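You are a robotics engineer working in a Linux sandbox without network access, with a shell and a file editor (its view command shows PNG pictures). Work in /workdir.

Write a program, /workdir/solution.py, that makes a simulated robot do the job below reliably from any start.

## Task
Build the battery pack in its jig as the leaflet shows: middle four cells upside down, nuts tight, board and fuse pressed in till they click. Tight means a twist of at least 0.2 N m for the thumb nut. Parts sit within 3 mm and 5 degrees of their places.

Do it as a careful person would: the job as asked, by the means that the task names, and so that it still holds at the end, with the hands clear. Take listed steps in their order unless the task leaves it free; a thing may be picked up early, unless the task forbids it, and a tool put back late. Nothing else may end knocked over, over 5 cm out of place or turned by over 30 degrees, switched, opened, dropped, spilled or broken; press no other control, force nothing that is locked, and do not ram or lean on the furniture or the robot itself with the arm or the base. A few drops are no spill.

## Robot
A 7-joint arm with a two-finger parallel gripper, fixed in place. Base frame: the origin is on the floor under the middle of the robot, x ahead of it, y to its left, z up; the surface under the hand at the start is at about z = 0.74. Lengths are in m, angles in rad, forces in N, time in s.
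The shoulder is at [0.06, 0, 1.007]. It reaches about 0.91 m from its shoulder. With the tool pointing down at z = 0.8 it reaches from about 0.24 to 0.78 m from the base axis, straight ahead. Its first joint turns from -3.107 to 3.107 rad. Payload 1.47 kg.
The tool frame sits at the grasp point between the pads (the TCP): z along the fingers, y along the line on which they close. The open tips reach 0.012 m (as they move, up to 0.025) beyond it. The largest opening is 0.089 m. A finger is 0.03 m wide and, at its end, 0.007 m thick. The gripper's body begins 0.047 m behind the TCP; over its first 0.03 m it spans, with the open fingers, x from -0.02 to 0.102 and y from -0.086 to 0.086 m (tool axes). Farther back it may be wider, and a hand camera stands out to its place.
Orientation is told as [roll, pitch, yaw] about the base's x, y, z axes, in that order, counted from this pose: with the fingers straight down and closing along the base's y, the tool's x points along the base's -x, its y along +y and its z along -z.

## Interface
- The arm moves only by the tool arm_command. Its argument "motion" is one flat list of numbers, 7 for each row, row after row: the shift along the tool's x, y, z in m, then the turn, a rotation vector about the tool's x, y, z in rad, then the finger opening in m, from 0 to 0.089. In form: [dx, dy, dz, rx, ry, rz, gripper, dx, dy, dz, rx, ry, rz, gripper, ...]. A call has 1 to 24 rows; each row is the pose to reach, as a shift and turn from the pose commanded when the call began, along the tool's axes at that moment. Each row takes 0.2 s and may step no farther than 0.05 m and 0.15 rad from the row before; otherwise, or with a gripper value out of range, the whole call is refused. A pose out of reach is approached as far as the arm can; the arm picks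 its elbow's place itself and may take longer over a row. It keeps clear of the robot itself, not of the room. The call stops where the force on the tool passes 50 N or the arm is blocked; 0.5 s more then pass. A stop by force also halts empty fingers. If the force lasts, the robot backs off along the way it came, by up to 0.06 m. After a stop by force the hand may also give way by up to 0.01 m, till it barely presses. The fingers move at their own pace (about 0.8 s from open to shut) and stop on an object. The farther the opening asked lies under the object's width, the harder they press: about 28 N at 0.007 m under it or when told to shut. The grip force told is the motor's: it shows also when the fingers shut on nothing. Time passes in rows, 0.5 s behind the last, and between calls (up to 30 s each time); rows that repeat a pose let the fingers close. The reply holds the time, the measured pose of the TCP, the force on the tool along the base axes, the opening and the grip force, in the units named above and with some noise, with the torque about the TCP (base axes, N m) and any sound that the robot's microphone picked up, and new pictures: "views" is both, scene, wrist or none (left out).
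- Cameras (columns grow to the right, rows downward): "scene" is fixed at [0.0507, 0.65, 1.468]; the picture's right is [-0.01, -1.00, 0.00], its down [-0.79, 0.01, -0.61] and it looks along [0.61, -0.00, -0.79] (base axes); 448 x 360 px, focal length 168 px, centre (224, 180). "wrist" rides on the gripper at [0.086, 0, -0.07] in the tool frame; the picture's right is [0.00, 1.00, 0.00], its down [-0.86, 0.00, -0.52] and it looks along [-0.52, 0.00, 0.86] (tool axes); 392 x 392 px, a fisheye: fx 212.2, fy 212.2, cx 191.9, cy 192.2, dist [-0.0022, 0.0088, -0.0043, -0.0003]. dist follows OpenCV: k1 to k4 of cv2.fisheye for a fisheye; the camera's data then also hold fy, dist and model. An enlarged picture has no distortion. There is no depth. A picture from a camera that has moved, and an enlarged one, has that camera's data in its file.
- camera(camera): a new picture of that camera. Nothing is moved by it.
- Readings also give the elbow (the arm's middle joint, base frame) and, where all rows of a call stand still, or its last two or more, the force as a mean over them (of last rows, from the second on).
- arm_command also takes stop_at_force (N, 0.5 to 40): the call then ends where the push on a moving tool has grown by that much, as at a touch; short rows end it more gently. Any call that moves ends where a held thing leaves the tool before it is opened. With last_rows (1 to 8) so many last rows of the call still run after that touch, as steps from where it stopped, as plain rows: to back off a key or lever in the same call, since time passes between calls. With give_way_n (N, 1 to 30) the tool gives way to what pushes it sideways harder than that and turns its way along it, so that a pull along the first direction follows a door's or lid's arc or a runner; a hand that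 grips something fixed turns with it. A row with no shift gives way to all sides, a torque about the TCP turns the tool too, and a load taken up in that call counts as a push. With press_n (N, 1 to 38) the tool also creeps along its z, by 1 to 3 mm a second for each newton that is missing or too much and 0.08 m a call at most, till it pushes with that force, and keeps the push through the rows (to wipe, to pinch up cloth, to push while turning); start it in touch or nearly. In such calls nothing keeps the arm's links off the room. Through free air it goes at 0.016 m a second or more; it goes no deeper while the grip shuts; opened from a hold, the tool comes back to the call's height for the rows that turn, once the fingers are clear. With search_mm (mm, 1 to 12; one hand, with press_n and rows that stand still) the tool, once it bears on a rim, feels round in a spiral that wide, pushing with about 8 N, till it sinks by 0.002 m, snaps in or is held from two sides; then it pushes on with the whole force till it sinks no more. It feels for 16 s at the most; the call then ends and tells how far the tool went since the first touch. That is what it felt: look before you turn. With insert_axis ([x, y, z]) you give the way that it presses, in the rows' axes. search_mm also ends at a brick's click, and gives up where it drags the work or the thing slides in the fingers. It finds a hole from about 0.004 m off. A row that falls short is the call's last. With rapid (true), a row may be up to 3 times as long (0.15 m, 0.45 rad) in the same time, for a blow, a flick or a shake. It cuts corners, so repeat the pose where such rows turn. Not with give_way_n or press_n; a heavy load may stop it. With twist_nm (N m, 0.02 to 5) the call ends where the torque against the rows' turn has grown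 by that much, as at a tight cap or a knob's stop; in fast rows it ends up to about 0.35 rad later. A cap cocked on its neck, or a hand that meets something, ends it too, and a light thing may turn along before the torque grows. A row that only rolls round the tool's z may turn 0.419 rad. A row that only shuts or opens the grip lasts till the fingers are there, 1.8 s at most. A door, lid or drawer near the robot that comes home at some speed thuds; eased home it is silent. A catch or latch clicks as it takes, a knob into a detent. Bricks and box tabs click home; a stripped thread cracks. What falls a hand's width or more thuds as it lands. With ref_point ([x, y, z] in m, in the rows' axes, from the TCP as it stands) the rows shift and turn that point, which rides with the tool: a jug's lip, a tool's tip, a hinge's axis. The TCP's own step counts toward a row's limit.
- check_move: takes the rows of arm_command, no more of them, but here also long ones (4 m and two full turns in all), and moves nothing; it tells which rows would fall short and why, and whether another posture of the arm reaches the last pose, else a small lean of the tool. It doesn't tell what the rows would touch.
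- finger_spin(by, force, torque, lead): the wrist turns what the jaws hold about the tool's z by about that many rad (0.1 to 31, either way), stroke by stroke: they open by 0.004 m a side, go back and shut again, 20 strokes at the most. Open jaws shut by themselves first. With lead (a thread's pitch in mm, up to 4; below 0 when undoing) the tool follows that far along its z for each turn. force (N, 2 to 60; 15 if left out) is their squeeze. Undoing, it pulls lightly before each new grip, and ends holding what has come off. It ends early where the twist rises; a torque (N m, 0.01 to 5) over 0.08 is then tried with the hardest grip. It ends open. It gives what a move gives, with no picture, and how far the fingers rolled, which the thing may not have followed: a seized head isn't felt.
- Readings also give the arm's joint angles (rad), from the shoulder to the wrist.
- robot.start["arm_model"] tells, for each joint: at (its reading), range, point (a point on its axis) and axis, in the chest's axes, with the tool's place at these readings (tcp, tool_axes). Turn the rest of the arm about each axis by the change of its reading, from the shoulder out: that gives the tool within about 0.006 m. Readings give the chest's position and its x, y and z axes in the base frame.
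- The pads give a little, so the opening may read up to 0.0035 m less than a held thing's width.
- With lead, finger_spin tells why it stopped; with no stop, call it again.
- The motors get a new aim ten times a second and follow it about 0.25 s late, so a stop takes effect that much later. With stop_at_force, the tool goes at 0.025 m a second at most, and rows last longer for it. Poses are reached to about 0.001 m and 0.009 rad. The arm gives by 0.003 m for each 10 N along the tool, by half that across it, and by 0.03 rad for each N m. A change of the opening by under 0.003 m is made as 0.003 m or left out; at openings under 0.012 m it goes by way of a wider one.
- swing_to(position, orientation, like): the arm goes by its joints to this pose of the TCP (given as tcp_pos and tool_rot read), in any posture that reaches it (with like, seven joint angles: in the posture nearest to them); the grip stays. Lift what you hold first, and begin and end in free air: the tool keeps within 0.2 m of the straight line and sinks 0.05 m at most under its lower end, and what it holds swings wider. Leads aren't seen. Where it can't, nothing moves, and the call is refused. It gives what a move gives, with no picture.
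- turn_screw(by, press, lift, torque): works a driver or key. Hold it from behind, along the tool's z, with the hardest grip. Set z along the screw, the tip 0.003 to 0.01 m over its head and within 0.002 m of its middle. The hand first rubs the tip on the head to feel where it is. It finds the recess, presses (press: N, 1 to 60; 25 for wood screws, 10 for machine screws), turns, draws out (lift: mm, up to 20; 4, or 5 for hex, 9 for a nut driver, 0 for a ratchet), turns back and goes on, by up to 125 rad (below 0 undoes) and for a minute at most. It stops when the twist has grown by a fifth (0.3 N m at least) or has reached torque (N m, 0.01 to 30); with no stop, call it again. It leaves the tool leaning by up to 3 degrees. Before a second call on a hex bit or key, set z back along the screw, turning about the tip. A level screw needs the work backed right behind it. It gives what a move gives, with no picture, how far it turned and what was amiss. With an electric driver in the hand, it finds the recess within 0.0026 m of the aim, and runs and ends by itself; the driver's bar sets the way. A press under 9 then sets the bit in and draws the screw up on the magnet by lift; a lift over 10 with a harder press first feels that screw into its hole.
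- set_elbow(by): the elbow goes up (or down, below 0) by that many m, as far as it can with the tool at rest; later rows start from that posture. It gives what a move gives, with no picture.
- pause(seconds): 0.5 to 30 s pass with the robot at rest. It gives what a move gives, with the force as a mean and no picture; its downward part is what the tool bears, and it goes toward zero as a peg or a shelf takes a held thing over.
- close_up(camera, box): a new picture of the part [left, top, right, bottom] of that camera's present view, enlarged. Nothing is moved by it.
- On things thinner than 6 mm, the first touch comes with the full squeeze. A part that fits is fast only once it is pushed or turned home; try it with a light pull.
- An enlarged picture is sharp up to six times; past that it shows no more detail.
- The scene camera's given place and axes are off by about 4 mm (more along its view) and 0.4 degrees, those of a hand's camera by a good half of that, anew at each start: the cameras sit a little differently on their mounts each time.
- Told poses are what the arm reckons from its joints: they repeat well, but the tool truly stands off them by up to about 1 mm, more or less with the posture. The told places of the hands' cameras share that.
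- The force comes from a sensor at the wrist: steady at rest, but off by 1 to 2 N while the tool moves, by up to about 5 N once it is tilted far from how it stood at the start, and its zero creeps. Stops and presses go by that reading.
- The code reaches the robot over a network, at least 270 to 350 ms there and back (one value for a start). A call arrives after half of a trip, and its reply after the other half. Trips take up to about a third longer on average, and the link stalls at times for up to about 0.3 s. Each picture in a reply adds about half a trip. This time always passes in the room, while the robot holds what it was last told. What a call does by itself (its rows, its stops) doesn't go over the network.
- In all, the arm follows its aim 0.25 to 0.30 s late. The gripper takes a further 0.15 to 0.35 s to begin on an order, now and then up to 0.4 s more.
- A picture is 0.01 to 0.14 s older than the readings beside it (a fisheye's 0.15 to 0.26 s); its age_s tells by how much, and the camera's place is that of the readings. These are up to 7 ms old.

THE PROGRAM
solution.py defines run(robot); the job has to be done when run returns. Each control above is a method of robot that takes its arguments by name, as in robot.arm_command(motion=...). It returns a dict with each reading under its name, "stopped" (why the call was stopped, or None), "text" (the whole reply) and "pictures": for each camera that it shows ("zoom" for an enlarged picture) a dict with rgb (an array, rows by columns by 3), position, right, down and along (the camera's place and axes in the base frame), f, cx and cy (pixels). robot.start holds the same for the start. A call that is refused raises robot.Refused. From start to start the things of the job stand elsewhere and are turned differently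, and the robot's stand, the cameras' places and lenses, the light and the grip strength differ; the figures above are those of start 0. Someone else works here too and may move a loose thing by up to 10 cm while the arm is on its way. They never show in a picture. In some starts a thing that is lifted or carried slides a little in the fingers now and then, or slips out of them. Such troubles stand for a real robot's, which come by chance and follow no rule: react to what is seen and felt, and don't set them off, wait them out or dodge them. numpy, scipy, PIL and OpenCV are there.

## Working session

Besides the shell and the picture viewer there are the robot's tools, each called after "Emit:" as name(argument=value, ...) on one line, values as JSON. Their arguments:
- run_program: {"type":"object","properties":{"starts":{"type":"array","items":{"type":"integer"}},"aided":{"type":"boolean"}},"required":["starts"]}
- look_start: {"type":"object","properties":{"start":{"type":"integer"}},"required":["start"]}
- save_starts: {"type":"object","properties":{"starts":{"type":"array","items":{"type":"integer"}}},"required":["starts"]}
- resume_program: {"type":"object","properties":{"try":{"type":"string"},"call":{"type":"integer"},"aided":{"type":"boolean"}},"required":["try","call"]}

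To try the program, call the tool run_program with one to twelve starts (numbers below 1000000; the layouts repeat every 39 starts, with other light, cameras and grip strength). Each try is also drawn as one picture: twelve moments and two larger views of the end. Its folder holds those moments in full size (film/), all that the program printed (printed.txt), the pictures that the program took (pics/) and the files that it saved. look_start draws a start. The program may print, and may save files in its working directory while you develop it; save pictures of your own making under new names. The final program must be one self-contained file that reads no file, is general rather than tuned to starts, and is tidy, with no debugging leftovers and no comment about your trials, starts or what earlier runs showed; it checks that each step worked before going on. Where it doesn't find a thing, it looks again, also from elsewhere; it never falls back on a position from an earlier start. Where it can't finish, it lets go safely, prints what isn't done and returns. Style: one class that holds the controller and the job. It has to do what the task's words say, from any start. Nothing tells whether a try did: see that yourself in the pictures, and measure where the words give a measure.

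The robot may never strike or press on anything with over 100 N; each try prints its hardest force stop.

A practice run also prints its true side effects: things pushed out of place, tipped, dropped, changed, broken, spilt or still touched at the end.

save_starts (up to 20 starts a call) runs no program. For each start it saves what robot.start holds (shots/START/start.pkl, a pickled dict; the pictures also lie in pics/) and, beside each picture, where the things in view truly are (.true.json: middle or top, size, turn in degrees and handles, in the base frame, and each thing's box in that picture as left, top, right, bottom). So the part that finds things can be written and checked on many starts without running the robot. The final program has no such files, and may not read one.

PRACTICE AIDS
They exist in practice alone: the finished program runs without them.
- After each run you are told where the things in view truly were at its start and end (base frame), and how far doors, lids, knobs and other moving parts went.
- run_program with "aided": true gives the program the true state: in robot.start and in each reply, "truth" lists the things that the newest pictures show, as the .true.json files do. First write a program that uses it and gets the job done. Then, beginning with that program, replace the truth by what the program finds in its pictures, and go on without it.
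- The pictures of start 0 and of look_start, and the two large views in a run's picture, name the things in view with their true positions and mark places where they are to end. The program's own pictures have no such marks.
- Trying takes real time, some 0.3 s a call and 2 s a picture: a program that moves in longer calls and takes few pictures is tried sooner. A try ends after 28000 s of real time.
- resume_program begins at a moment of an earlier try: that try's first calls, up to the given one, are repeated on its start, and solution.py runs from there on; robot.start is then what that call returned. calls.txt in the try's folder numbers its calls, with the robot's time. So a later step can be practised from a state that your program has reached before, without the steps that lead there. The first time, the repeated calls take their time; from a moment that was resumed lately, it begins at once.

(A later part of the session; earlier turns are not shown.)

View /workdir/pics/a.png

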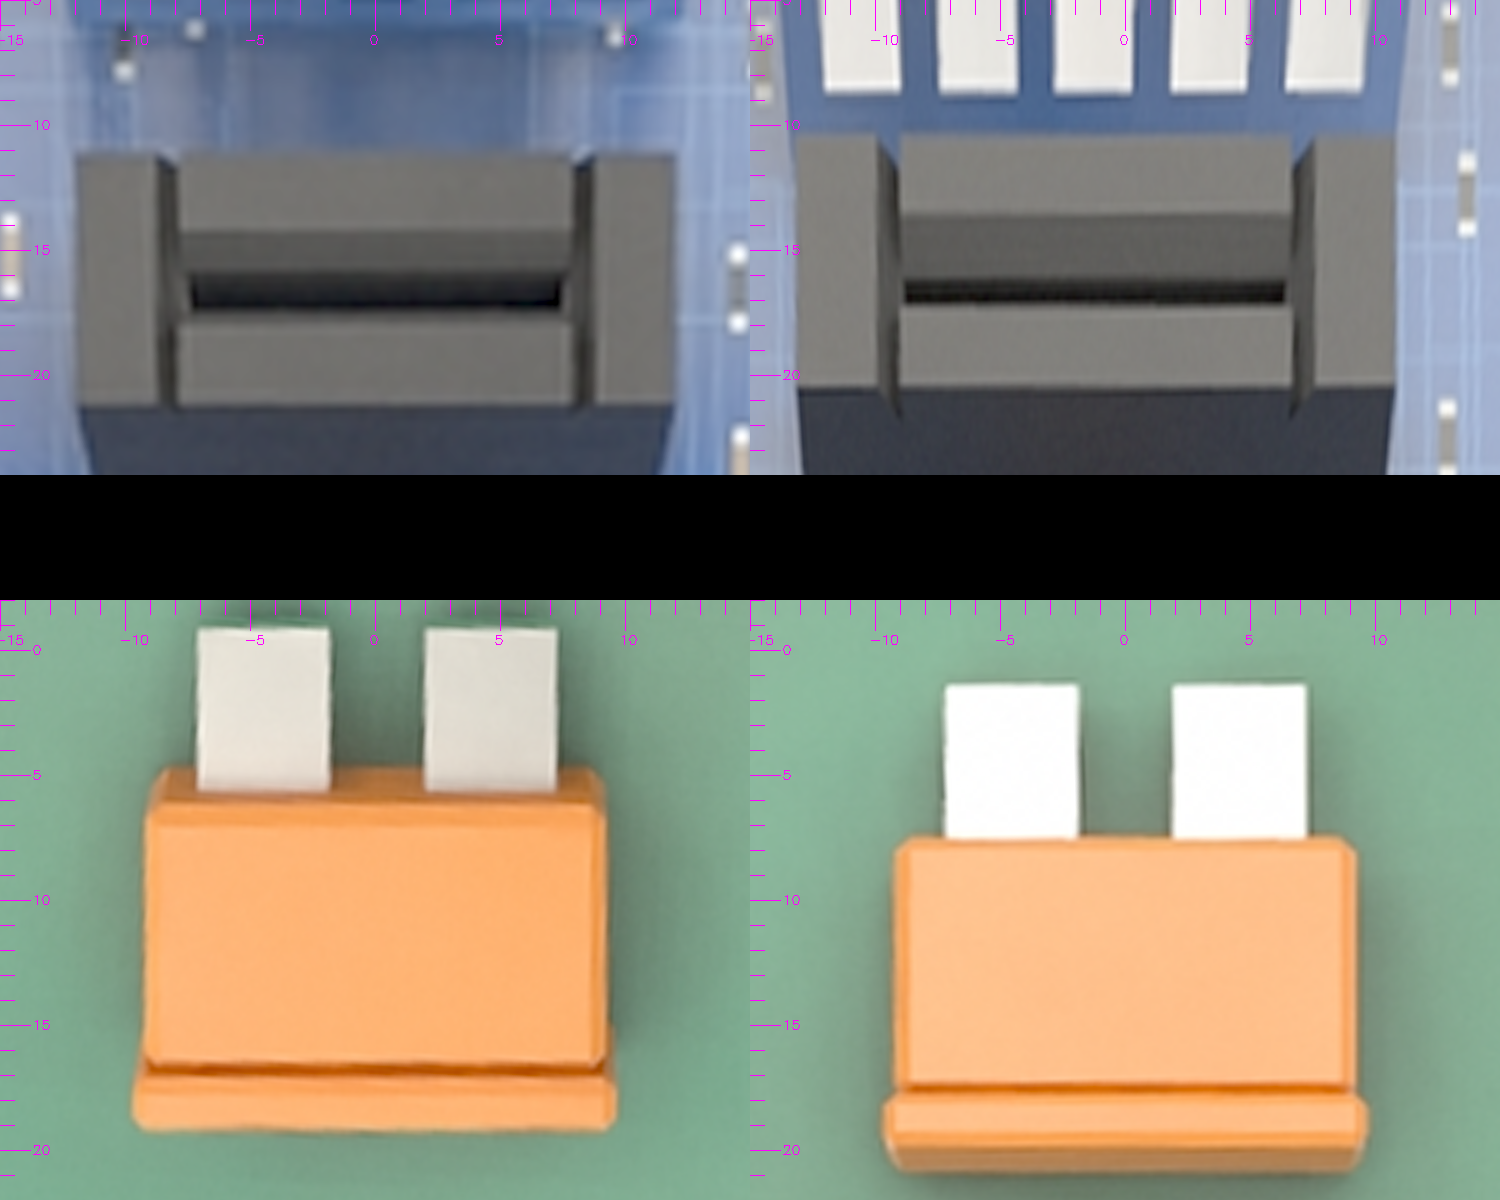

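```bash
cd /workdir; wc -l src/*; cat src/1_geom.py src/2_parts.py
```

```text
  223 src/1_geom.py
  256 src/2_parts.py
  247 src/3_vision.py
  221 src/4_arm.py
  223 src/5_see.py
  281 src/6_job.py
  111 src/9_dev.py
 1562 total
"""Builds the battery pack in its jig, in the order of the leaflet.

The parts are found by colour in the wrist camera's pictures and then measured by fitting their
edges. Poses are 4 x 4 matrices in the base frame. A part's frame has z up as the part sits in the
pack, x towards the pack's red end and its origin in the middle of its foot.
"""
from contextlib import suppress
from functools import lru_cache
from itertools import product
from types import SimpleNamespace

import cv2
import numpy as np
from numpy.linalg import inv, norm
from scipy.spatial.transform import Rotation

MM = 0.001
TABLE = 0.74
OPEN = 0.089
FINGERS_DOWN = np.diag([-1.0, 1.0, -1.0])
STRAIGHT_ELBOW = 0.4


# ---------------------------------------------------------------- geometry

def twist(v):
    """The pose that shifts by v[:3] and turns by the rotation vector v[3:]."""
    T = np.eye(4)
    T[:3, :3] = cv2.Rodrigues(np.array(v[3:], float))[0]
    T[:3, 3] = v[:3]
    return T


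def untwist(T):
    return np.r_[T[:3, 3], Rotation.from_matrix(T[:3, :3]).as_rotvec()]


def pose(x=0.0, y=0.0, z=0.0, yaw=0.0):
    return twist([x, y, z, 0, 0, yaw])


def pitch(degrees):
    return twist([0, 0, 0, 0, np.radians(degrees), 0])


def raised(T, by):
    return pose(z=by) @ T


def apply(T, points):
    return np.asarray(points) @ T[:3, :3].T + T[:3, 3]


def wrap(angle):
    return (angle + np.pi) % (2 * np.pi) - np.pi


def yaw_of(T):
    """The way that a frame's x points, told by its y, which stays level when it is tilted."""
    return np.arctan2(-T[0, 1], T[1, 1])


def upright(T):
    return abs(T[2, 2]) > 0.9


def angle_between(A, B):
    return np.arccos(np.clip(((A[:3, :3] * B[:3, :3]).sum() - 1) / 2, -1, 1))


def apart(A, B):
    return norm(A[:2, 3] - B[:2, 3])


def tool_pose(x, y, z, heading, tilt=0.0):
    """Fingers down and the camera towards heading; a tilt (degrees) lifts the camera's side."""
    return pose(x, y, z, heading + np.pi) @ pitch(180 + tilt)


def heading_of(tool):
    return wrap(yaw_of(tool) + np.pi)


def turns(count):
    return np.arange(count) * 2 * np.pi / count


def grid(xs, ys, zs):
    return np.array(list(product(xs, ys, zs)), float) * MM


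def box(x0, x1, y0, y1, z0, z1, rounding=0.0):
    """A solid, given in mm: its middle, half sizes and the radius of its upright edges, in m."""
    low, high = np.array([x0, y0, z0]) * MM, np.array([x1, y1, z1]) * MM
    return (low + high) / 2, (high - low) / 2, rounding * MM


def distance_to(solid, points):
    middle, half, rounding = solid
    q = np.abs(points - middle) - half
    x, y, z = q[:, 0] + rounding, q[:, 1] + rounding, q[:, 2]
    side = np.hypot(np.maximum(x, 0), np.maximum(y, 0)) + np.minimum(np.maximum(x, y), 0) - rounding
    return np.hypot(np.maximum(side, 0), np.maximum(z, 0)) + np.minimum(np.maximum(side, z), 0)


def hides(solid, eye, points):
    """Which of the points the solid hides from the eye."""
    middle, half, rounding = solid
    half = half - np.array([rounding, rounding, 0]) * 0.15
    way = points - eye + 1e-12
    a, b = (middle - half - eye) / way, (middle + half - eye) / way
    enter, leave = np.minimum(a, b).max(-1), np.maximum(a, b).min(-1)
    return (enter < leave) & (enter > 0) & (enter < 1 - MM / norm(way, axis=-1))


def skin(solid, spacing):
    """Points spread over a solid's faces."""
    middle, half, _ = solid
    axes = [np.linspace(-h, h, int(np.ceil(2 * h / spacing)) + 1) for h in half]
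    points = np.stack(np.meshgrid(*axes), -1).reshape(-1, 3)
    return points[(np.abs(points) > half - 1e-9).any(1)] + middle


# ---------------------------------------------------------------- the hand

def tip_of(gap):
    """How far the fingertips, which swing on links, reach beyond the TCP at this opening."""
    return np.sqrt(0.055 ** 2 - (gap / 2 - 0.009) ** 2) - 0.030


def hand_solids(gap):
    """The fingers (first four), their links and the gripper's body, in the tool frame."""
    h, t = gap / 2 / MM, tip_of(gap) / MM
    solids = []
    for width, thick, z0, z1 in ((15, 7, t - 18, t), (16, 11, t - 40, t - 18),
                                 (18, 24, t - 58, t - 40), (20, 42, -77, t - 58)):
        solids += [box(-width, width, h, h + thick, z0, z1), box(-width, width, -h - thick, -h, z0, z1)]
    return solids + [box(-22, 22, -50, 50, -77, -42), box(-38, 38, -55, 55, -170, -52)]


@lru_cache(maxsize=None)
def hand_skin(gap):
    """Points on the fingers, and points on the rest of the hand, its camera and the wrist."""
    solids = hand_solids(gap)
    rest = [skin(s, 0.011) for s in solids[4:-1]]
    rest += [skin(s, 0.016) for s in (solids[-1], box(55, 104, -28, 28, -120, -55))]
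    rest += [skin(box(-45, 45, -45, 45, -210, -170), 0.03), skin(box(-62, 62, -70, 70, -300, -210), 0.04)]
    return np.vstack([skin(s, 0.004) for s in solids[:4]]), np.vstack(rest)


def top_grasps(width, height, alongs=(0,), headings=(0, np.pi), leans=((0, 0),), frame=np.eye(4)):
    """Grasps from above, with the fingers' lowest point at this height in a frame of the part (mm).

    A grasp is the tool's pose in the part's frame and the width between the pads. A lean is a tilt
    and a roll, in degrees.
    """
    grasps = []
    for (tilt, roll), along, heading in product(leans, alongs, headings):
        tool = tool_pose(0, 0, 0, heading, tilt) @ twist([0, 0, 0, np.radians(roll), 0, 0])
        tips = apply(tool, grid((-15, 15), (-width / 2, width / 2), [tip_of(width * MM) / MM]))
        shift = np.array([along, 0, height]) * MM - [*tips[:, :2].mean(0), tips[:, 2].min()]
        grasps.append(SimpleNamespace(tool=frame @ pose(*shift) @ tool, width=width * MM))
    return grasps


def slant_grasp(width, tilt, height, depth, frame=np.eye(4)):
    """A grasp by one corner of the fingers, which allows a quarter turn between lying and standing.

    With the part LYING, the tool has this tilt, and the corner is its lowest point: at this height
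    on the part's z axis and by depth below it (mm).
    """
    tool = tool_pose(0, 0, 0, np.pi if tilt > 0 else 0, tilt)
    corner = apply(tool, [-np.sign(tilt) * 0.015, 0, tip_of(width * MM)])
    shift = np.array([height, 0, -depth]) * MM - corner
    return SimpleNamespace(tool=frame @ inv(LYING) @ pose(*shift) @ tool, width=width * MM)


LYING = pitch(90)


# ---------------------------------------------------------------- the arm

def arm_of(start):
    """The arm's joints and its tool, in the base frame, at the readings of the arm's model."""
    model, chest, tool = start["arm_model"], pose(*start["chest position"]), np.eye(4)
    chest[:3, :3] = Rotation.from_matrix(np.transpose(start["chest axes"])).as_matrix()
    tool[:3, :3], tool[:3, 3] = Rotation.from_matrix(np.transpose(model["tool_axes"])).as_matrix(), model["tcp"]
    return SimpleNamespace(at=np.array(model["at"]), range=np.array(model["range"]), tool=chest @ tool,
                           points=apply(chest, model["point"]), axes=model["axis"] @ chest[:3, :3].T)


def forward(arm, joints):
    """The tool's pose at these joint angles, and a point and the direction of each joint's axis."""
    T, points, axes = np.eye(4), [], []
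    for point, axis, angle in zip(arm.points, arm.axes, joints - arm.at):
        points.append(apply(T, point))
        axes.append(T[:3, :3] @ axis)
        step = twist([0, 0, 0, *axis * angle])
        step[:3, 3] = point - step[:3, :3] @ point
        T = T @ step
    return T @ arm.tool, np.array(points), np.array(axes)


def posture(arm, tool):
    """Joint angles for a pose, elbow up and well within the joints' ranges; None if there are none."""
    wrist = apply(tool, [0, 0, -0.25]) - arm.points[1]
    if norm(wrist) > 0.74 or norm(wrist[:2]) < 0.2:
        return None
    azimuth = np.arctan2(wrist[1], wrist[0])
    joints = np.array([azimuth, 0.1, 0, 1.9, 0, 1.1, wrap(azimuth - heading_of(tool))])
    for round_ in range(40):
        reached, points, axes = forward(arm, joints)
        error = np.r_[tool[:3, 3] - reached[:3, 3], 0.3 * untwist(tool @ inv(reached))[3:]]
        J = np.r_[np.cross(axes, reached[:3, 3] - points).T, 0.3 * axes.T]
        solve = J.T @ inv(J @ J.T + 1e-4 * np.eye(6))
        ease = -joints * [0, 0, 0.5, 0, 0.1, 0, 0] * (round_ < 25)
        step = solve @ (error - J @ ease) + ease
        joints += step * min(1, 0.4 / (np.abs(step).max() + 1e-9))
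        joints[6] = wrap(joints[6])
        if np.abs(step).max() < 0.003:
            break
    within = (joints > arm.range[:, 0] + 0.15).all() and (joints < arm.range[:, 1] - 0.15).all()
    return joints if norm(error) < MM and within and joints[3] > STRAIGHT_ELBOW + 0.25 else None

# ---------------------------------------------------------------- the parts
#
# A part has marks (points, with the colours that they show) to find it by, and edges to measure it
# by. An edge point is a row: place, tangent, outward direction and the colour step that is expected
# from outside to inside (ANY where it isn't known). All sizes here are in mm.

MAT, GREY, DARK, RED, ORANGE, YELLOW, BLUE, TEAL, OTHER = (1 << k for k in range(9))
ANY = np.zeros(3)
BRIGHTER = np.ones(3) / 3
REDDER = np.array([1.0, -0.6, -0.4])
BLUER = np.array([0.0, -1.0, 1.0])
PALER = np.array([0.0, 0.4, 0.6])

POCKETS = [(x, y) for x in np.arange(-62.5, 63, 25) for y in (12.5, -12.5)]
STUDS = (-96, 96)


def but(colours):
    return 511 & ~colours


def circle(radius, z, count=8):
    return np.c_[radius * np.cos(turns(count)), radius * np.sin(turns(count)), np.full(count, z)] * MM


def border(hx, hy, z, nx, ny):
    return np.vstack([grid(np.linspace(-hx, hx, nx), (-hy, hy), [z]),
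                      grid((-hx, hx), np.linspace(-hy, hy, ny + 2)[1:-1], [z])])


def edge_rows(points, tangent, outward, step):
    return np.hstack([np.broadcast_to(v, points.shape) for v in (points * MM, tangent, outward, step)])


def line(a, b, outward, step, count):
    a, b = np.array(a, float), np.array(b, float)
    points = a + np.outer(np.arange(1, count + 1) / (count + 1), b - a)
    return edge_rows(points, (b - a) / norm(b - a), outward, step)


def ring(x, y, z, radius, step, count=16):
    out = circle(1 / MM, 0, count)
    return edge_rows(out * radius + [x, y, z], np.cross([0, 0, 1], out), out, step)


def rect(x0, x1, y0, y1, z, step, nx, ny):
    return np.vstack([line((x0, y0, z), (x1, y0, z), (0, -1, 0), step, nx),
                      line((x0, y1, z), (x1, y1, z), (0, 1, 0), step, nx),
                      line((x0, y0, z), (x0, y1, z), (-1, 0, 0), step, ny),
                      line((x1, y0, z), (x1, y1, z), (1, 0, 0), step, ny)])


def outline(low, high, eye, step, counts):
    """The edges of a block that stand against the background; counts for those along x, y and z."""
    ends, rows = np.array([low, high], float), [np.zeros((0, 12))]
    for k in np.nonzero(counts)[0]:
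        i, j = (k + 1) % 3, (k + 2) % 3
        for si, sj in ((0, 0), (0, 1), (1, 0), (1, 1)):
            a, b, out = ends[0].copy(), ends[1].copy(), np.zeros(3)
            a[i] = b[i] = ends[si, i]
            a[j] = b[j] = ends[sj, j]
            out[i], out[j] = 2 * si - 1, 2 * sj - 1
            if ((eye - a)[i] * out[i] > 0) != ((eye - a)[j] * out[j] > 0):
                rows.append(line(a, b, out, step, counts[k]))
    return np.vstack(rows)


def flanks(x, y, z0, z1, radius, eye, step, count):
    """The two lines along which an upright cylinder stands against the background."""
    way = eye[:2] - [x, y]
    if norm(way) < 1.5 * radius:
        return np.zeros((0, 12))
    angles = np.arctan2(way[1], way[0]) + np.array([-1, 1]) * np.arccos(radius / norm(way))
    outs = np.c_[np.cos(angles), np.sin(angles), [0, 0]]
    return np.vstack([line(o * radius + [x, y, z0], o * radius + [x, y, z1], o, step, count) for o in outs])


def facing(rows, eye):
    return rows[((eye * MM - rows[:, :3]) * rows[:, 6:9]).sum(1) > 0]


def jig_edges(eye):
    rows = [rect(104, 111, -26, 26, 25.8, REDDER, 2, 14)]
    rows += [ring(x, y, 25.8, 12.1, -BRIGHTER, 12) for x, y in POCKETS]
    for k, x in zip((-1, 1), STUDS):
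        rows += [flanks(x, 0, 68, 90, 2.9, eye, ANY, 6), ring(x, 0, 62.8, 5.9, ANY, 12),
                 line((-105, 28 * k, 25.8), (105, 28 * k, 25.8), (0, k, 0), ANY, 20)]
    return rows


def cell_end(z, plus):
    if plus:
        return [ring(0, 0, z, 9.55, REDDER, 24), ring(0, 0, z, 4.3, PALER, 12)]
    return [ring(0, 0, z, 7.2, BRIGHTER, 24)]


def cell_edges(eye):
    band = facing(ring(0, 0, 9.65, 10.45, PALER, 20), eye)
    band[:, 6:9] = 0, 0, -1
    rows = [flanks(0, 0, 2, 68, 10.45, eye, ANY, 14), band]
    for z, plus, seen in ((69.6, True, eye[2] > 80), (0.4, False, eye[2] < -10)):
        rows += cell_end(z, plus) if seen else [facing(ring(0, 0, z, 10.3, ANY, 24), eye)]
    return rows


def upper_edges(eye):
    return [outline((-112, -28, 0), (112, 28, 14), eye, ANY, (24, 8, 0)),
            rect(104, 111, -26, 26, 14, REDDER, 2, 12),
            rect(-75, 23.8, -25, 25, 14, ANY, 10, 8), rect(26.2, 75, -25, 25, 14, ANY, 5, 8),
            *[ring(x, 0, 14, 3.55, ANY, 10) for x in STUDS]]


def strip_edges(eye, half):
    rows = [rect(-half, half, -23.9, 23.9, 1.4, REDDER, int(half / 2), 12)]
    if abs(eye[1]) > 0.1 * eye[2]:
        y = np.sign(eye[1])
        rows += [line((-5.5, y, 20), (5.5, y, 20), (0, 0, 1), -BRIGHTER, 8),
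                 line((8 * y, y, 4), (8 * y, y, 17), (y, 0, 0), -BRIGHTER, 6),
                 line((-8 * y, y, 4), (-8 * y, y, 17), (-y, 0, 0), -BRIGHTER, 6)]
    return rows


def lid_edges(eye):
    return [outline((-112, -28, 0), (112, 28, 5), eye, ANY, (24, 8, 0)),
            rect(105, 111, -26, 26, 5, np.array([0, -1, 0]), 2, 12),
            *[rect(x - 9.6, x + 9.6, -2.6, 2.6, 5, ANY, 6, 2) for x in (-25, 50)],
            *[ring(x, 0, 5, 3.55, ANY, 10) for x in STUDS]]


def nut_edges(eye):
    return [ring(0, 0, 15, 12.1, ANY, 28), ring(0, 0, 15, 3.35, ANY, 14)]


def board_edges(eye):
    rows = [outline((-52, -22, 4), (52, 22, 5.6), eye, BLUER, (22, 10, 0))]
    rows += [line((-23, 13.1 * k, 18.8), (1, 13.1 * k, 18.8), (0, k, 0), BRIGHTER, 6) for k in (-1, 1)]
    rows += [rect(x - 8, x + 8, y - 0.8, y + 0.8, 10.8, np.array([1, 0, -0.3]), 4, 1)
             for x in (-37.5, 37.5) for y in (-3.5, 3.5)]
    return rows


def fuse_edges(eye):
    rows = [outline((-2.0, -9.2, 6.6), (2.0, 9.2, 16.5), eye, REDDER, (0, 0, 8))]
    head = outline((-2.6, -9.55, 16.7), (2.6, 9.55, 18.9), eye, REDDER, (3, 12, 0))
    rows.append(head[head[:, 8] > 0])
    for y in (-4.6, 4.6):
        blade = outline((-0.3, y - 2.65, 0), (0.3, y + 2.65, 6.5), eye, ANY, (0, 4, 4))
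        blade = blade[blade[:, 8] <= 0]
        rows.append(blade[~hides(box(-2.1, 2.1, -9.3, 9.3, 6.5, 19), eye * MM, blade[:, :3])])
    return rows


def leaflet_edges(eye):
    return [line((-215, 0, 2), (215, 0, 2), (0, -1, 0), BRIGHTER, 30),
            *[line((215 * k, 0, 2), (215 * k, 70, 133), (k, 0, 0), BRIGHTER, 10) for k in (-1, 1)]]


def part(name, edges, solids, marks, symmetry=1, rest=np.eye(4), grasps=(), rough=(), sure=0.74):
    """A kind of thing, resting in one way.

    symmetry is the number of equal turns about its z (0 where it is round), and rest its pose over
    the surface. Its grasps serve to put it into the pack, the rough ones only to move it about.
    It counts as seen where its marks agree with a picture by a share of sure.
    """
    points = np.vstack([skin(solid, 0.011) for solid in solids])
    return SimpleNamespace(name=name, edges=edges, solids=solids, marks=marks, symmetry=symmetry, rest=rest,
                           grasps=list(grasps), rough=list(rough), sure=sure, skin=points,
                           corners=np.array(list(product(*zip(points.min(0), points.max(0))))))


def strip(name, half):
    return part(name, lambda eye: strip_edges(eye, half),
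                [box(-half, half, -24, 24, 0, 1.5), box(-8, 8, -1, 1, 0, 20)],
                [(border(half - 4, 20, 1.5, int(half / 5), 3), ORANGE),
                 (grid((-half - 4, half + 4), (-16, -8, 0, 8, 16), [1.5]), but(ORANGE)),
                 (grid(np.linspace(6 - half, half - 6, 6), (-28, 28), [1.5]), but(ORANGE))], 2,
                grasps=top_grasps(2, 7, leans=TILTS), rough=top_grasps(16, 4, leans=TILTS, frame=CROSSWISE))


def cell(name, marks, **more):
    return part(name, cell_edges, [box(-10.5, 10.5, -10.5, 10.5, 0, 70, 10.5)], marks, 0, **more)


TILTS = [(tilt, 0) for tilt in (0, 10, -10, 20, -20, 30)]
ROLLS = [(tilt, roll) for roll in (4, -4, 8, -8) for tilt in (0, 12, -12, 24)]
CROSSWISE = pose(yaw=np.pi / 2)
UPSIDE_DOWN = pose(z=0.07, yaw=np.pi) @ pitch(180)
CELL_LYING = pose(z=0.0105) @ LYING @ pose(z=-0.035)
FUSE_LYING = pose(z=0.0022) @ pitch(87.5) @ pose(z=-0.012)
BAND = grid([-9], (-5.5, -2, 2, 5.5), (3, 6.5))
PLUS_END = [slant_grasp(21, tilt, 61, 7) for tilt in (60, 50, 65)]
MINUS_END = [slant_grasp(21, tilt, 61, 7, UPSIDE_DOWN) for tilt in (60, 50, 65)]

LEAFLET = part("leaflet", leaflet_edges,
               [box(-218, 218, 0.53 * z - 1, 160, z, z + 30) for z in range(0, 270, 30)],
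               [(grid(np.linspace(-190, 190, 9), [4], [8]), GREY),
                (np.vstack([grid((-207, 207), [0.53 * z], [z]) for z in (15, 35, 55, 75)]), GREY),
                (grid(np.linspace(-200, 200, 11), [-14], [0]), MAT),
                (np.vstack([grid((-230, 230), [0.53 * z - 4], [z]) for z in (5, 20, 35)]), MAT)])
JIG = part("jig", jig_edges,
           [box(-140, 140, -40, 40, -8, 5), box(-120, 120, -37, 37, 0, 12), box(-112, 112, -28, 28, 0, 26),
            *[box(x - 6, x + 6, -6, 6, 0, 63, 6) for x in STUDS],
            *[box(x - 3, x + 3, -3, 3, 0, 93, 3) for x in STUDS]],
           [(grid([107.5], (-20, -14, 14, 20), [26]), RED),
            (grid((-104, -84, 84), (-20, -14, 14, 20), [26]), DARK),
            (grid((-132, 132), (-14, -7, 7, 14), [0]), GREY | YELLOW),
            (grid((-90, -45, 0, 45, 90), (-56, 56), [5]), but(DARK))], rest=pose(z=0.008), sure=0.6)
TRAY = part("tray", lambda eye: [outline((-87, -66, 0), (87, 66, 21), eye, BRIGHTER, (20, 16, 0))],
            [box(-87, 87, -66, 66, 0, 21)],
            [(border(82, 61, 21, 7, 4), GREY | TEAL | RED), (grid((-42, 0, 42), (-21, 21), [21]), but(MAT)),
             (grid((-98, 98), (-40, -20, 0, 20, 40), [10]), but(GREY)),
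             (grid((-60, -30, 0, 30, 60), (-77, 77), [10]), but(GREY))], 2, sure=0.7)
REST = part("lid rest", lambda eye: [outline((-90, -20, -18), (150, 20, 0), eye, BRIGHTER, (24, 6, 0))],
            [box(-90, 150, -20, 20, -18, 0), box(115, 150, -20, 20, 0, 8)],
            [(grid(np.linspace(-84, 144, 12), (-14, 0, 14), [0]), GREY),
             (grid(np.linspace(-80, 140, 8), (-26, 26), [-5]), but(GREY)),
             (grid((-98, 158), (-10, 0, 10), [-5]), but(GREY))], rest=pose(z=0.018))
CELL = cell("cell", [(circle(6.5, 70), RED), (circle(13.5, 70), but(RED)), (grid([0], [0], (20, 35, 50)), but(MAT))],
            grasps=top_grasps(21, 59, headings=[0]) + top_grasps(21, 56, headings=[0], leans=TILTS[1::2]), sure=0.9)
LYING_CELL = cell("lying cell", [(grid([-9], (-5, 0, 5), (63, 59, 13)), TEAL), (BAND, DARK),
                                 (grid([-10], [0], np.linspace(20, 52, 5)), TEAL | DARK | GREY),
                                 (np.vstack([grid([0], (-15, 15), (6, 20, 35, 50, 64)), grid([0], (-4, 4), (-9, 79))]),
                                  but(TEAL))],
                  rest=CELL_LYING, rough=top_grasps(21, 3, leans=TILTS + ROLLS, frame=inv(CELL_LYING)))
UPPER = part("upper cell holder", upper_edges, [box(-112, 112, -28, 28, 0, 14)],
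             [(grid([107.5], (-20, -10, 0, 10, 20), [14]), RED),
              (grid((-106, -85, 85), (-21, -12, 12, 21), [14]), GREY),
              (grid((-50, -25, 0, 50), [0], [9]), GREY), (border(121, 37, 7, 8, 2), but(GREY))],
             grasps=top_grasps(56, 2, (0, 20, -20, 40, -40), leans=TILTS[:3] + ROLLS),
             rough=top_grasps(56, 2, (60, -60), leans=TILTS))
LID = part("clamp lid", lid_edges, [box(-112, 112, -28, 28, 0, 5)],
           [(grid([108], (-20, -10, 0, 10, 20), [5]), RED | ORANGE),
            (grid(np.linspace(-106, 96, 8), (-21, 21), [5]), YELLOW), (border(119, 35, 3, 8, 2), but(YELLOW))],
           grasps=top_grasps(56, -3, (0, 20, -20, 40, -40)) + top_grasps(56, 0.8, (0, 20, -20))
           + top_grasps(56, -6, (0, 30, -30), leans=TILTS[1:3] + ROLLS))
BOARD = part("circuit board", board_edges,
             [box(-52, 52, -22, 22, 0, 5.6), box(-23, 1, -13.1, 13.1, 0, 18.8), box(9.5, 19.5, -12, 12, 0, 14.8)],
             [(np.vstack([grid((-47, -36, 36, 47), (-17, 17), [5.6]), grid((-48, 48), (-10, 10), [5.6])]), BLUE),
              (grid((-19, -11, -3), (-9, 0, 9), [17]), GREY), (grid([14.5], (-8, -3, 3, 8), [14.8]), DARK),
              (border(57, 27, 4, 6, 2), but(BLUE))],
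             grasps=top_grasps(26.2, 8, [-11], leans=TILTS),
             rough=top_grasps(42.5, 9, leans=TILTS[3:], frame=pose(-0.0018) @ CROSSWISE)
             + top_grasps(26.2, 7.5, [-11], leans=ROLLS))
LONG_STRIP, SHORT_STRIP = strip("long copper strip", 48.2), strip("short copper strip", 23.2)
NUT = part("thumb nut", nut_edges, [box(-13, 13, -13, 13, 0, 15, 13)],
           [(circle(8.5, 15, 10), YELLOW), (circle(17, 15, 10), but(YELLOW | GREY))], 0,
           grasps=top_grasps(26, 4, headings=[0]), rough=top_grasps(26, 2, headings=[0], leans=TILTS[1:]))
FUSE = part("fuse", fuse_edges, [box(-2.8, 2.8, -9.6, 9.6, 6.5, 19), box(-0.4, 0.4, -7.3, 7.3, 0, 6.5)],
            [(grid([-2], (-6.5, 0, 6.5), (9, 12.5, 16.5)), ORANGE), (grid([0], (-4.6, 4.6), (1.8, 3.6)), GREY),
             (grid([0], (-14, 14), (9, 12.5, 16)), but(ORANGE | RED)), (grid([0], (-5, 5), (1.5, 24)), but(ORANGE | RED))],
            2, FUSE_LYING, [slant_grasp(19, tilt, 13.5, 1.3) for tilt in (62, 57)],
            top_grasps(19, 0.8, (0, 8, -8), leans=TILTS, frame=inv(FUSE_LYING)), sure=0.9)

# Things are sought in this order: what may hide or carry another comes first.
SOUGHT = [LEAFLET, JIG, TRAY, CELL, UPPER, LID, REST, BOARD, LYING_CELL, LONG_STRIP, SHORT_STRIP, NUT, FUSE]
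```

```bash
cd /workdir; cat src/3_vision.py
```

```text
# ---------------------------------------------------------------- pictures

MAT_COLOUR = np.array([76, 130, 102]) / 255
PLAN_REACH = 0.42


def camera_pose(picture):
    T = np.eye(4)
    T[:3, :3] = Rotation.from_matrix(np.c_[picture["right"], picture["down"], picture["along"]]).as_matrix()
    T[:3, 3] = picture["position"]
    return T


def make_view(picture, camera):
    return SimpleNamespace(image=picture["rgb"].astype(np.float32) / 255, camera=camera, blockers=[],
                           f=np.array([picture["f"], picture.get("fy", picture["f"])]),
                           centre=np.array([picture["cx"], picture["cy"]]) - 0.5,
                           dist=picture["dist"] if picture.get("model") == "fisheye" else None)


def bent(dist, angle):
    return np.polyval([*dist[::-1], 1], angle ** 2)


def project(view, points):
    p = (points - view.camera[:3, 3]) @ view.camera[:3, :3]
    if view.dist is None:
        return view.centre + view.f * p[..., :2] / np.maximum(p[..., 2:], 1e-6)
    radius = norm(p[..., :2], axis=-1, keepdims=True) + 1e-12
    angle = np.arctan2(radius, p[..., 2:])
    return view.centre + view.f * p[..., :2] / radius * angle * bent(view.dist, np.minimum(angle, 1.3))


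def rays(view, pixels):
    """Unit rays through these pixels, in the camera's axes."""
    xy = (pixels - view.centre) / view.f
    radius = norm(xy, axis=-1, keepdims=True) + 1e-12
    angle = np.arctan(radius) if view.dist is None else radius / bent(view.dist, radius / bent(view.dist, radius))
    return np.concatenate([xy / radius * np.sin(angle), np.cos(angle)], -1)


def in_picture(view, points):
    pixels = project(view, points)
    inside = (pixels > 4).all(-1) & (pixels < np.array(view.image.shape[1::-1]) - 5).all(-1)
    return inside if view.dist is None else inside & (norm(pixels - view.centre, axis=-1) < 1.0 * view.f[0])


def in_sight(view, points, owner=None):
    """Which points are in the picture and hidden by nothing that is known, but for their owner."""
    seen = in_picture(view, points)
    for thing, T, solids in view.blockers:
        if thing is not owner or thing is None:
            back = inv(T)
            eye, local = apply(back, view.camera[:3, 3]), apply(back, points)
            for solid in solids:
                seen &= ~hides(solid, eye, local)
    return seen


def steep(view, points, slope):
    """Which points lie no farther aside of the camera than this many times their depth under it."""
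    way = points - view.camera[:3, 3]
    return norm(way[:, :2], axis=1) < -way[:, 2] * slope


def colours_of(image):
    """The colour class of each pixel, with the green mat as the standard for cast and exposure."""
    r, g, b = np.moveaxis(image, -1, 0)
    green = (g > 1.3 * r) & (g > 1.08 * b) & (g > 0.2)
    if green.sum() > 2000:
        image = image * (MAT_COLOUR / np.median(image[green], 0)).astype(np.float32)
    hue, strength, value = np.moveaxis(cv2.cvtColor(image, cv2.COLOR_RGB2HSV), -1, 0)
    classes = np.array([RED, ORANGE, YELLOW, OTHER, MAT, TEAL, BLUE, OTHER, RED], np.uint16)
    colours = classes[np.digitize(hue, [11, 36, 70, 115, 170, 203, 250, 330])]
    colours[strength < 0.23] = GREY
    colours[(value < 0.2) | ((value < 0.38) & (strength < 0.3))] = DARK
    return colours


def shows(view, points, colours):
    """Whether most of these points show one of these colours."""
    pixels = project(view, points)[None].astype(np.float32)
    return (cv2.remap(colours_of(view.image), pixels, None, cv2.INTER_NEAREST) & colours > 0).mean() > 0.5


def plan_of(view, hidden):
    """The picture's colours laid out on the table's plane, a mm to a pixel; 0 where nothing shows."""
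    steps = np.arange(-PLAN_REACH, PLAN_REACH, MM)
    x, y = np.meshgrid(steps + view.camera[0, 3], steps + view.camera[1, 3], indexing="ij")
    pixels = project(view, np.stack([x, y, np.full_like(x, TABLE)], -1)).astype(np.float32)
    shown = cv2.remap((~hidden).astype(np.uint8), pixels, None, cv2.INTER_NEAREST) > 0
    image = cv2.remap(cv2.GaussianBlur(view.image, (0, 0), 0.5), pixels, None, cv2.INTER_LINEAR)
    colours = colours_of(image * shown[..., None]) * shown
    colours[[0, -1]] = colours[:, [0, -1]] = 0
    return colours


def on_plan(view, places, heights):
    """The plan's colours for points at these places (x + iy) and heights."""
    eye, last = view.camera[:3, 3], len(view.plan) - 1
    scale = (eye[2] - TABLE) / np.maximum(eye[2] - heights, 0.01) / MM
    at = (places - eye[0] - 1j * eye[1]) * scale + (PLAN_REACH / MM + 0.5) * (1 + 1j)
    return view.plan[np.clip(at.real, 0, last).astype(int), np.clip(at.imag, 0, last).astype(int)]


def match(view, points, colours, spots, yaws):
    """The share of these marks that show their colours, for each spot and yaw."""
    places = (points[:, 0] + 1j * points[:, 1]) * np.exp(1j * yaws)[:, None] + spots @ [[1], [1j]]
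    shown = on_plan(view, places, points[:, 2])
    return ((shown & colours) > 0).sum(1) / np.maximum((shown > 0).sum(1), 0.75 * len(points))


def candidates(view, part, height, least):
    """Poses, best first, at which the marks of a part resting at this height agree with the view."""
    rest, symmetry = raised(part.rest, height), part.symmetry if upright(part.rest) else 1
    marks = [(apply(rest, points), colours) for points, colours in part.marks]
    (anchor, *_), colour = marks[0]
    size = max(norm(points[:, :2], axis=1).max() for points, _ in marks)
    stride = int(np.clip(size / 0.012, 2, 6))
    area = (view.plan & colour > 0).astype(np.uint8)
    if size > 0.03:
        area -= cv2.erode(area, np.ones((19, 19), np.uint8))
    eye = view.camera[:3, 3]
    seeds = np.argwhere(area[::stride, ::stride]) * stride * MM - PLAN_REACH
    seeds = seeds * (eye[2] - anchor[2]) / (eye[2] - TABLE) + eye[:2]
    count = int(np.clip(size / 0.0012, 24, 120)) // symmetry if symmetry else 1
    yaws = np.repeat(turns(count) / max(symmetry, 1), len(seeds))
    arm = (anchor[0] + 1j * anchor[1]) * np.exp(1j * yaws)
    spots, score = np.tile(seeds, (count, 1)) - np.c_[arm.real, arm.imag], np.ones(len(yaws))
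    for group in marks:
        score = score * match(view, *group, spots, yaws)
        spots, yaws, score = spots[score > least], yaws[score > least], score[score > least]
    found = []
    while len(score) and len(found) < 20:
        best = score.argmax()
        near = norm(spots - spots[best], axis=1) < max(0.5 * size, 0.012)
        turn = wrap((yaws - yaws[best]) * symmetry) / max(symmetry, 1)
        alike = near & (score > 0.85 * score[best]) & (np.abs(turn) < 0.4)
        found.append((score[best], pose(*spots[alike].mean(0), 0, yaws[best] + turn[alike].mean()) @ rest))
        spots, yaws, score = spots[~near], yaws[~near], score[~near]
    return found


def trace(view, thing, T, reach):
    """Seeks a thing's edges in a view, within reach (m) of where the pose T puts them.

    Gives the edge points that are in sight, for each the normal (camera axes) of the plane of sight
    through the edge that was found, and whether one was found.
    """
    eye = view.camera[:3, 3]
    rows = np.vstack(thing.part.edges(apply(inv(T), eye) / MM))
    rows = rows[in_sight(view, apply(T, rows[:, :3]), thing)]
    if not len(rows):
        return rows[:, :3], rows[:, :3], np.zeros(0, bool)
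    points = apply(T, rows[:, :3])
    pixels = project(view, points)
    along = project(view, points + 1e-4 * rows[:, 3:6] @ T[:3, :3].T) - pixels
    along /= norm(along, axis=1, keepdims=True) + 1e-12
    across = along[:, ::-1] * [1, -1]
    outward = project(view, points + 1e-4 * rows[:, 6:9] @ T[:3, :3].T) - pixels
    across *= np.where((outward * across).sum(1, keepdims=True) < 0, -1, 1)
    reach = max(1.5, reach * view.f[0] / norm(points - eye, axis=1).mean())
    offsets = np.arange(-reach - 1.5, reach + 1.6, 0.5)
    at = pixels[:, None] + offsets[:, None] * across[:, None]
    profile = sum(cv2.remap(view.image, (at + k * along[:, None]).astype(np.float32), None, cv2.INTER_CUBIC)
                  for k in (-1, 0, 1)) / 3
    step, offsets = profile[:, :-4] - profile[:, 4:], offsets[3:-3]
    step = np.where(rows[:, 9:].any(1)[:, None], (step * rows[:, None, 9:]).sum(2), norm(step, axis=2) / 1.7)
    before, here, after = step[:, :-2], step[:, 1:-1], step[:, 2:]
    peaks = here * (here >= before) * (here > after)
    best = np.arange(len(rows)), (peaks * np.exp(-0.5 * (offsets / reach) ** 2)).argmax(1)
    bend = np.minimum(before[best] - 2 * here[best] + after[best], -1e-6)
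    hit = pixels + (offsets[best[1]] + np.clip((before[best] - after[best]) / bend, -1, 1) / 4)[:, None] * across
    normals = np.cross(rays(view, hit - along), rays(view, hit + along))
    return rows[:, :3], normals / (norm(normals, axis=1, keepdims=True) + 1e-12), peaks[best] > 0.035


def misses(view, T, points, normals):
    """By how many pixels points miss their planes of sight, and how a twist of the base frame about
    its origin changes that."""
    points, normals = apply(T, points), normals @ view.camera[:3, :3].T
    way = points - view.camera[:3, 3]
    scale = view.f[0] / norm(way, axis=1)
    return (way * normals).sum(1) * scale, points, normals * scale[:, None]


def slopes(frame, points, normals):
    """The change of the misses with a twist of the points in this frame."""
    return np.c_[normals @ frame[:3, :3], np.cross(points - frame[:3, 3], normals) @ frame[:3, :3]]


def weights(view, miss, found, points, reach):
    width = np.maximum(0.6, 0.35 * reach * view.f[0] / norm(points - view.camera[:3, 3], axis=1))
    return found / (1 + (miss / width) ** 2) ** 2 / width ** 2


def fit(views, thing, T, slack, reach=0.004, frame=None):
    """Fits a thing's edges to views, from the pose T on. Gives the pose and the share of edges met.

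    slack tells how far it may shift and turn on each axis of the frame (else: level, at the thing).
    """
    frame = pose(*T[:3, 3]) if frame is None else frame
    stiffness, change = 1 / np.maximum(slack, 1e-7) ** 2, np.zeros(6)
    start = inv(frame) @ T
    for reach in np.geomspace(reach, 0.0005, 4):
        traces = [trace(view, thing, T, reach) for view in views]
        for _ in range(4):
            normal, pull, met = np.diag(stiffness), -stiffness * change, []
            for view, (local, normals, found) in zip(views, traces):
                miss, points, normals = misses(view, T, local, normals)
                J = slopes(frame @ pose(*change[:3]), points, normals)
                w = weights(view, miss, found, points, reach) * min(1, 12 / max(len(miss), 1))
                normal, pull = normal + J.T @ (J * w[:, None]), pull - J.T @ (w * miss)
                met += list(found & (np.abs(miss) < 0.6 + view.f[0] / 1000))
            change = change + np.linalg.solve(normal, pull)
            T = frame @ twist(change) @ start
    return T, sum(met) / max(len(met), 15)


def fit_mount(views, jig):
    """Fits the jig's pose and the error of the camera's mount to views from several sides.

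    Each view also gets a small error of its own, as the arm doesn't stand quite where it reckons.
    """
    told, T, error = [view.camera for view in views], jig.pose, np.zeros((len(views) + 1, 6))
    slack = np.r_[[0.01] * 3, 1e-7, 1e-7, 0.05, [0.0015] * 3, [0.003] * 3,
                  np.tile([0.0002] * 3 + [0.0003] * 3, len(views))]
    for reach in (0.004, 0.003, 0.002, 0.001, 0.0006, 0.0005):
        traces = [trace(view, jig, T, reach) for view in views]
        for _ in range(4):
            normal, pull, met = np.diag(1 / slack ** 2), -np.r_[np.zeros(6), error.ravel()] / slack ** 2, []
            for k, (view, (local, normals, found)) in enumerate(zip(views, traces)):
                miss, points, normals = misses(view, T, local, normals)
                J = np.zeros((len(miss), len(slack)))
                J[:, :6] = slopes(T, points, normals)
                J[:, 6:12] = J[:, 12 + 6 * k:18 + 6 * k] = -slopes(view.camera, points, normals)
                w = weights(view, miss, found, points, reach)
                normal, pull = normal + J.T @ (J * w[:, None]), pull - J.T @ (w * miss)
                met += list(found & (np.abs(miss) < 1))
            change = np.linalg.solve(normal, pull)
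            T, error = T @ twist(change[:6]), error + change[6:].reshape(-1, 6)
            for view, camera, own in zip(views, told, error[1:]):
                view.camera = camera @ twist(error[0] + own)
    print('mount', (error[0] * 1000).round(2), 'own', np.abs(error[1:] * 1000).max(0).round(2))  #DBG
    return T, twist(error[0]), np.mean(met)
```

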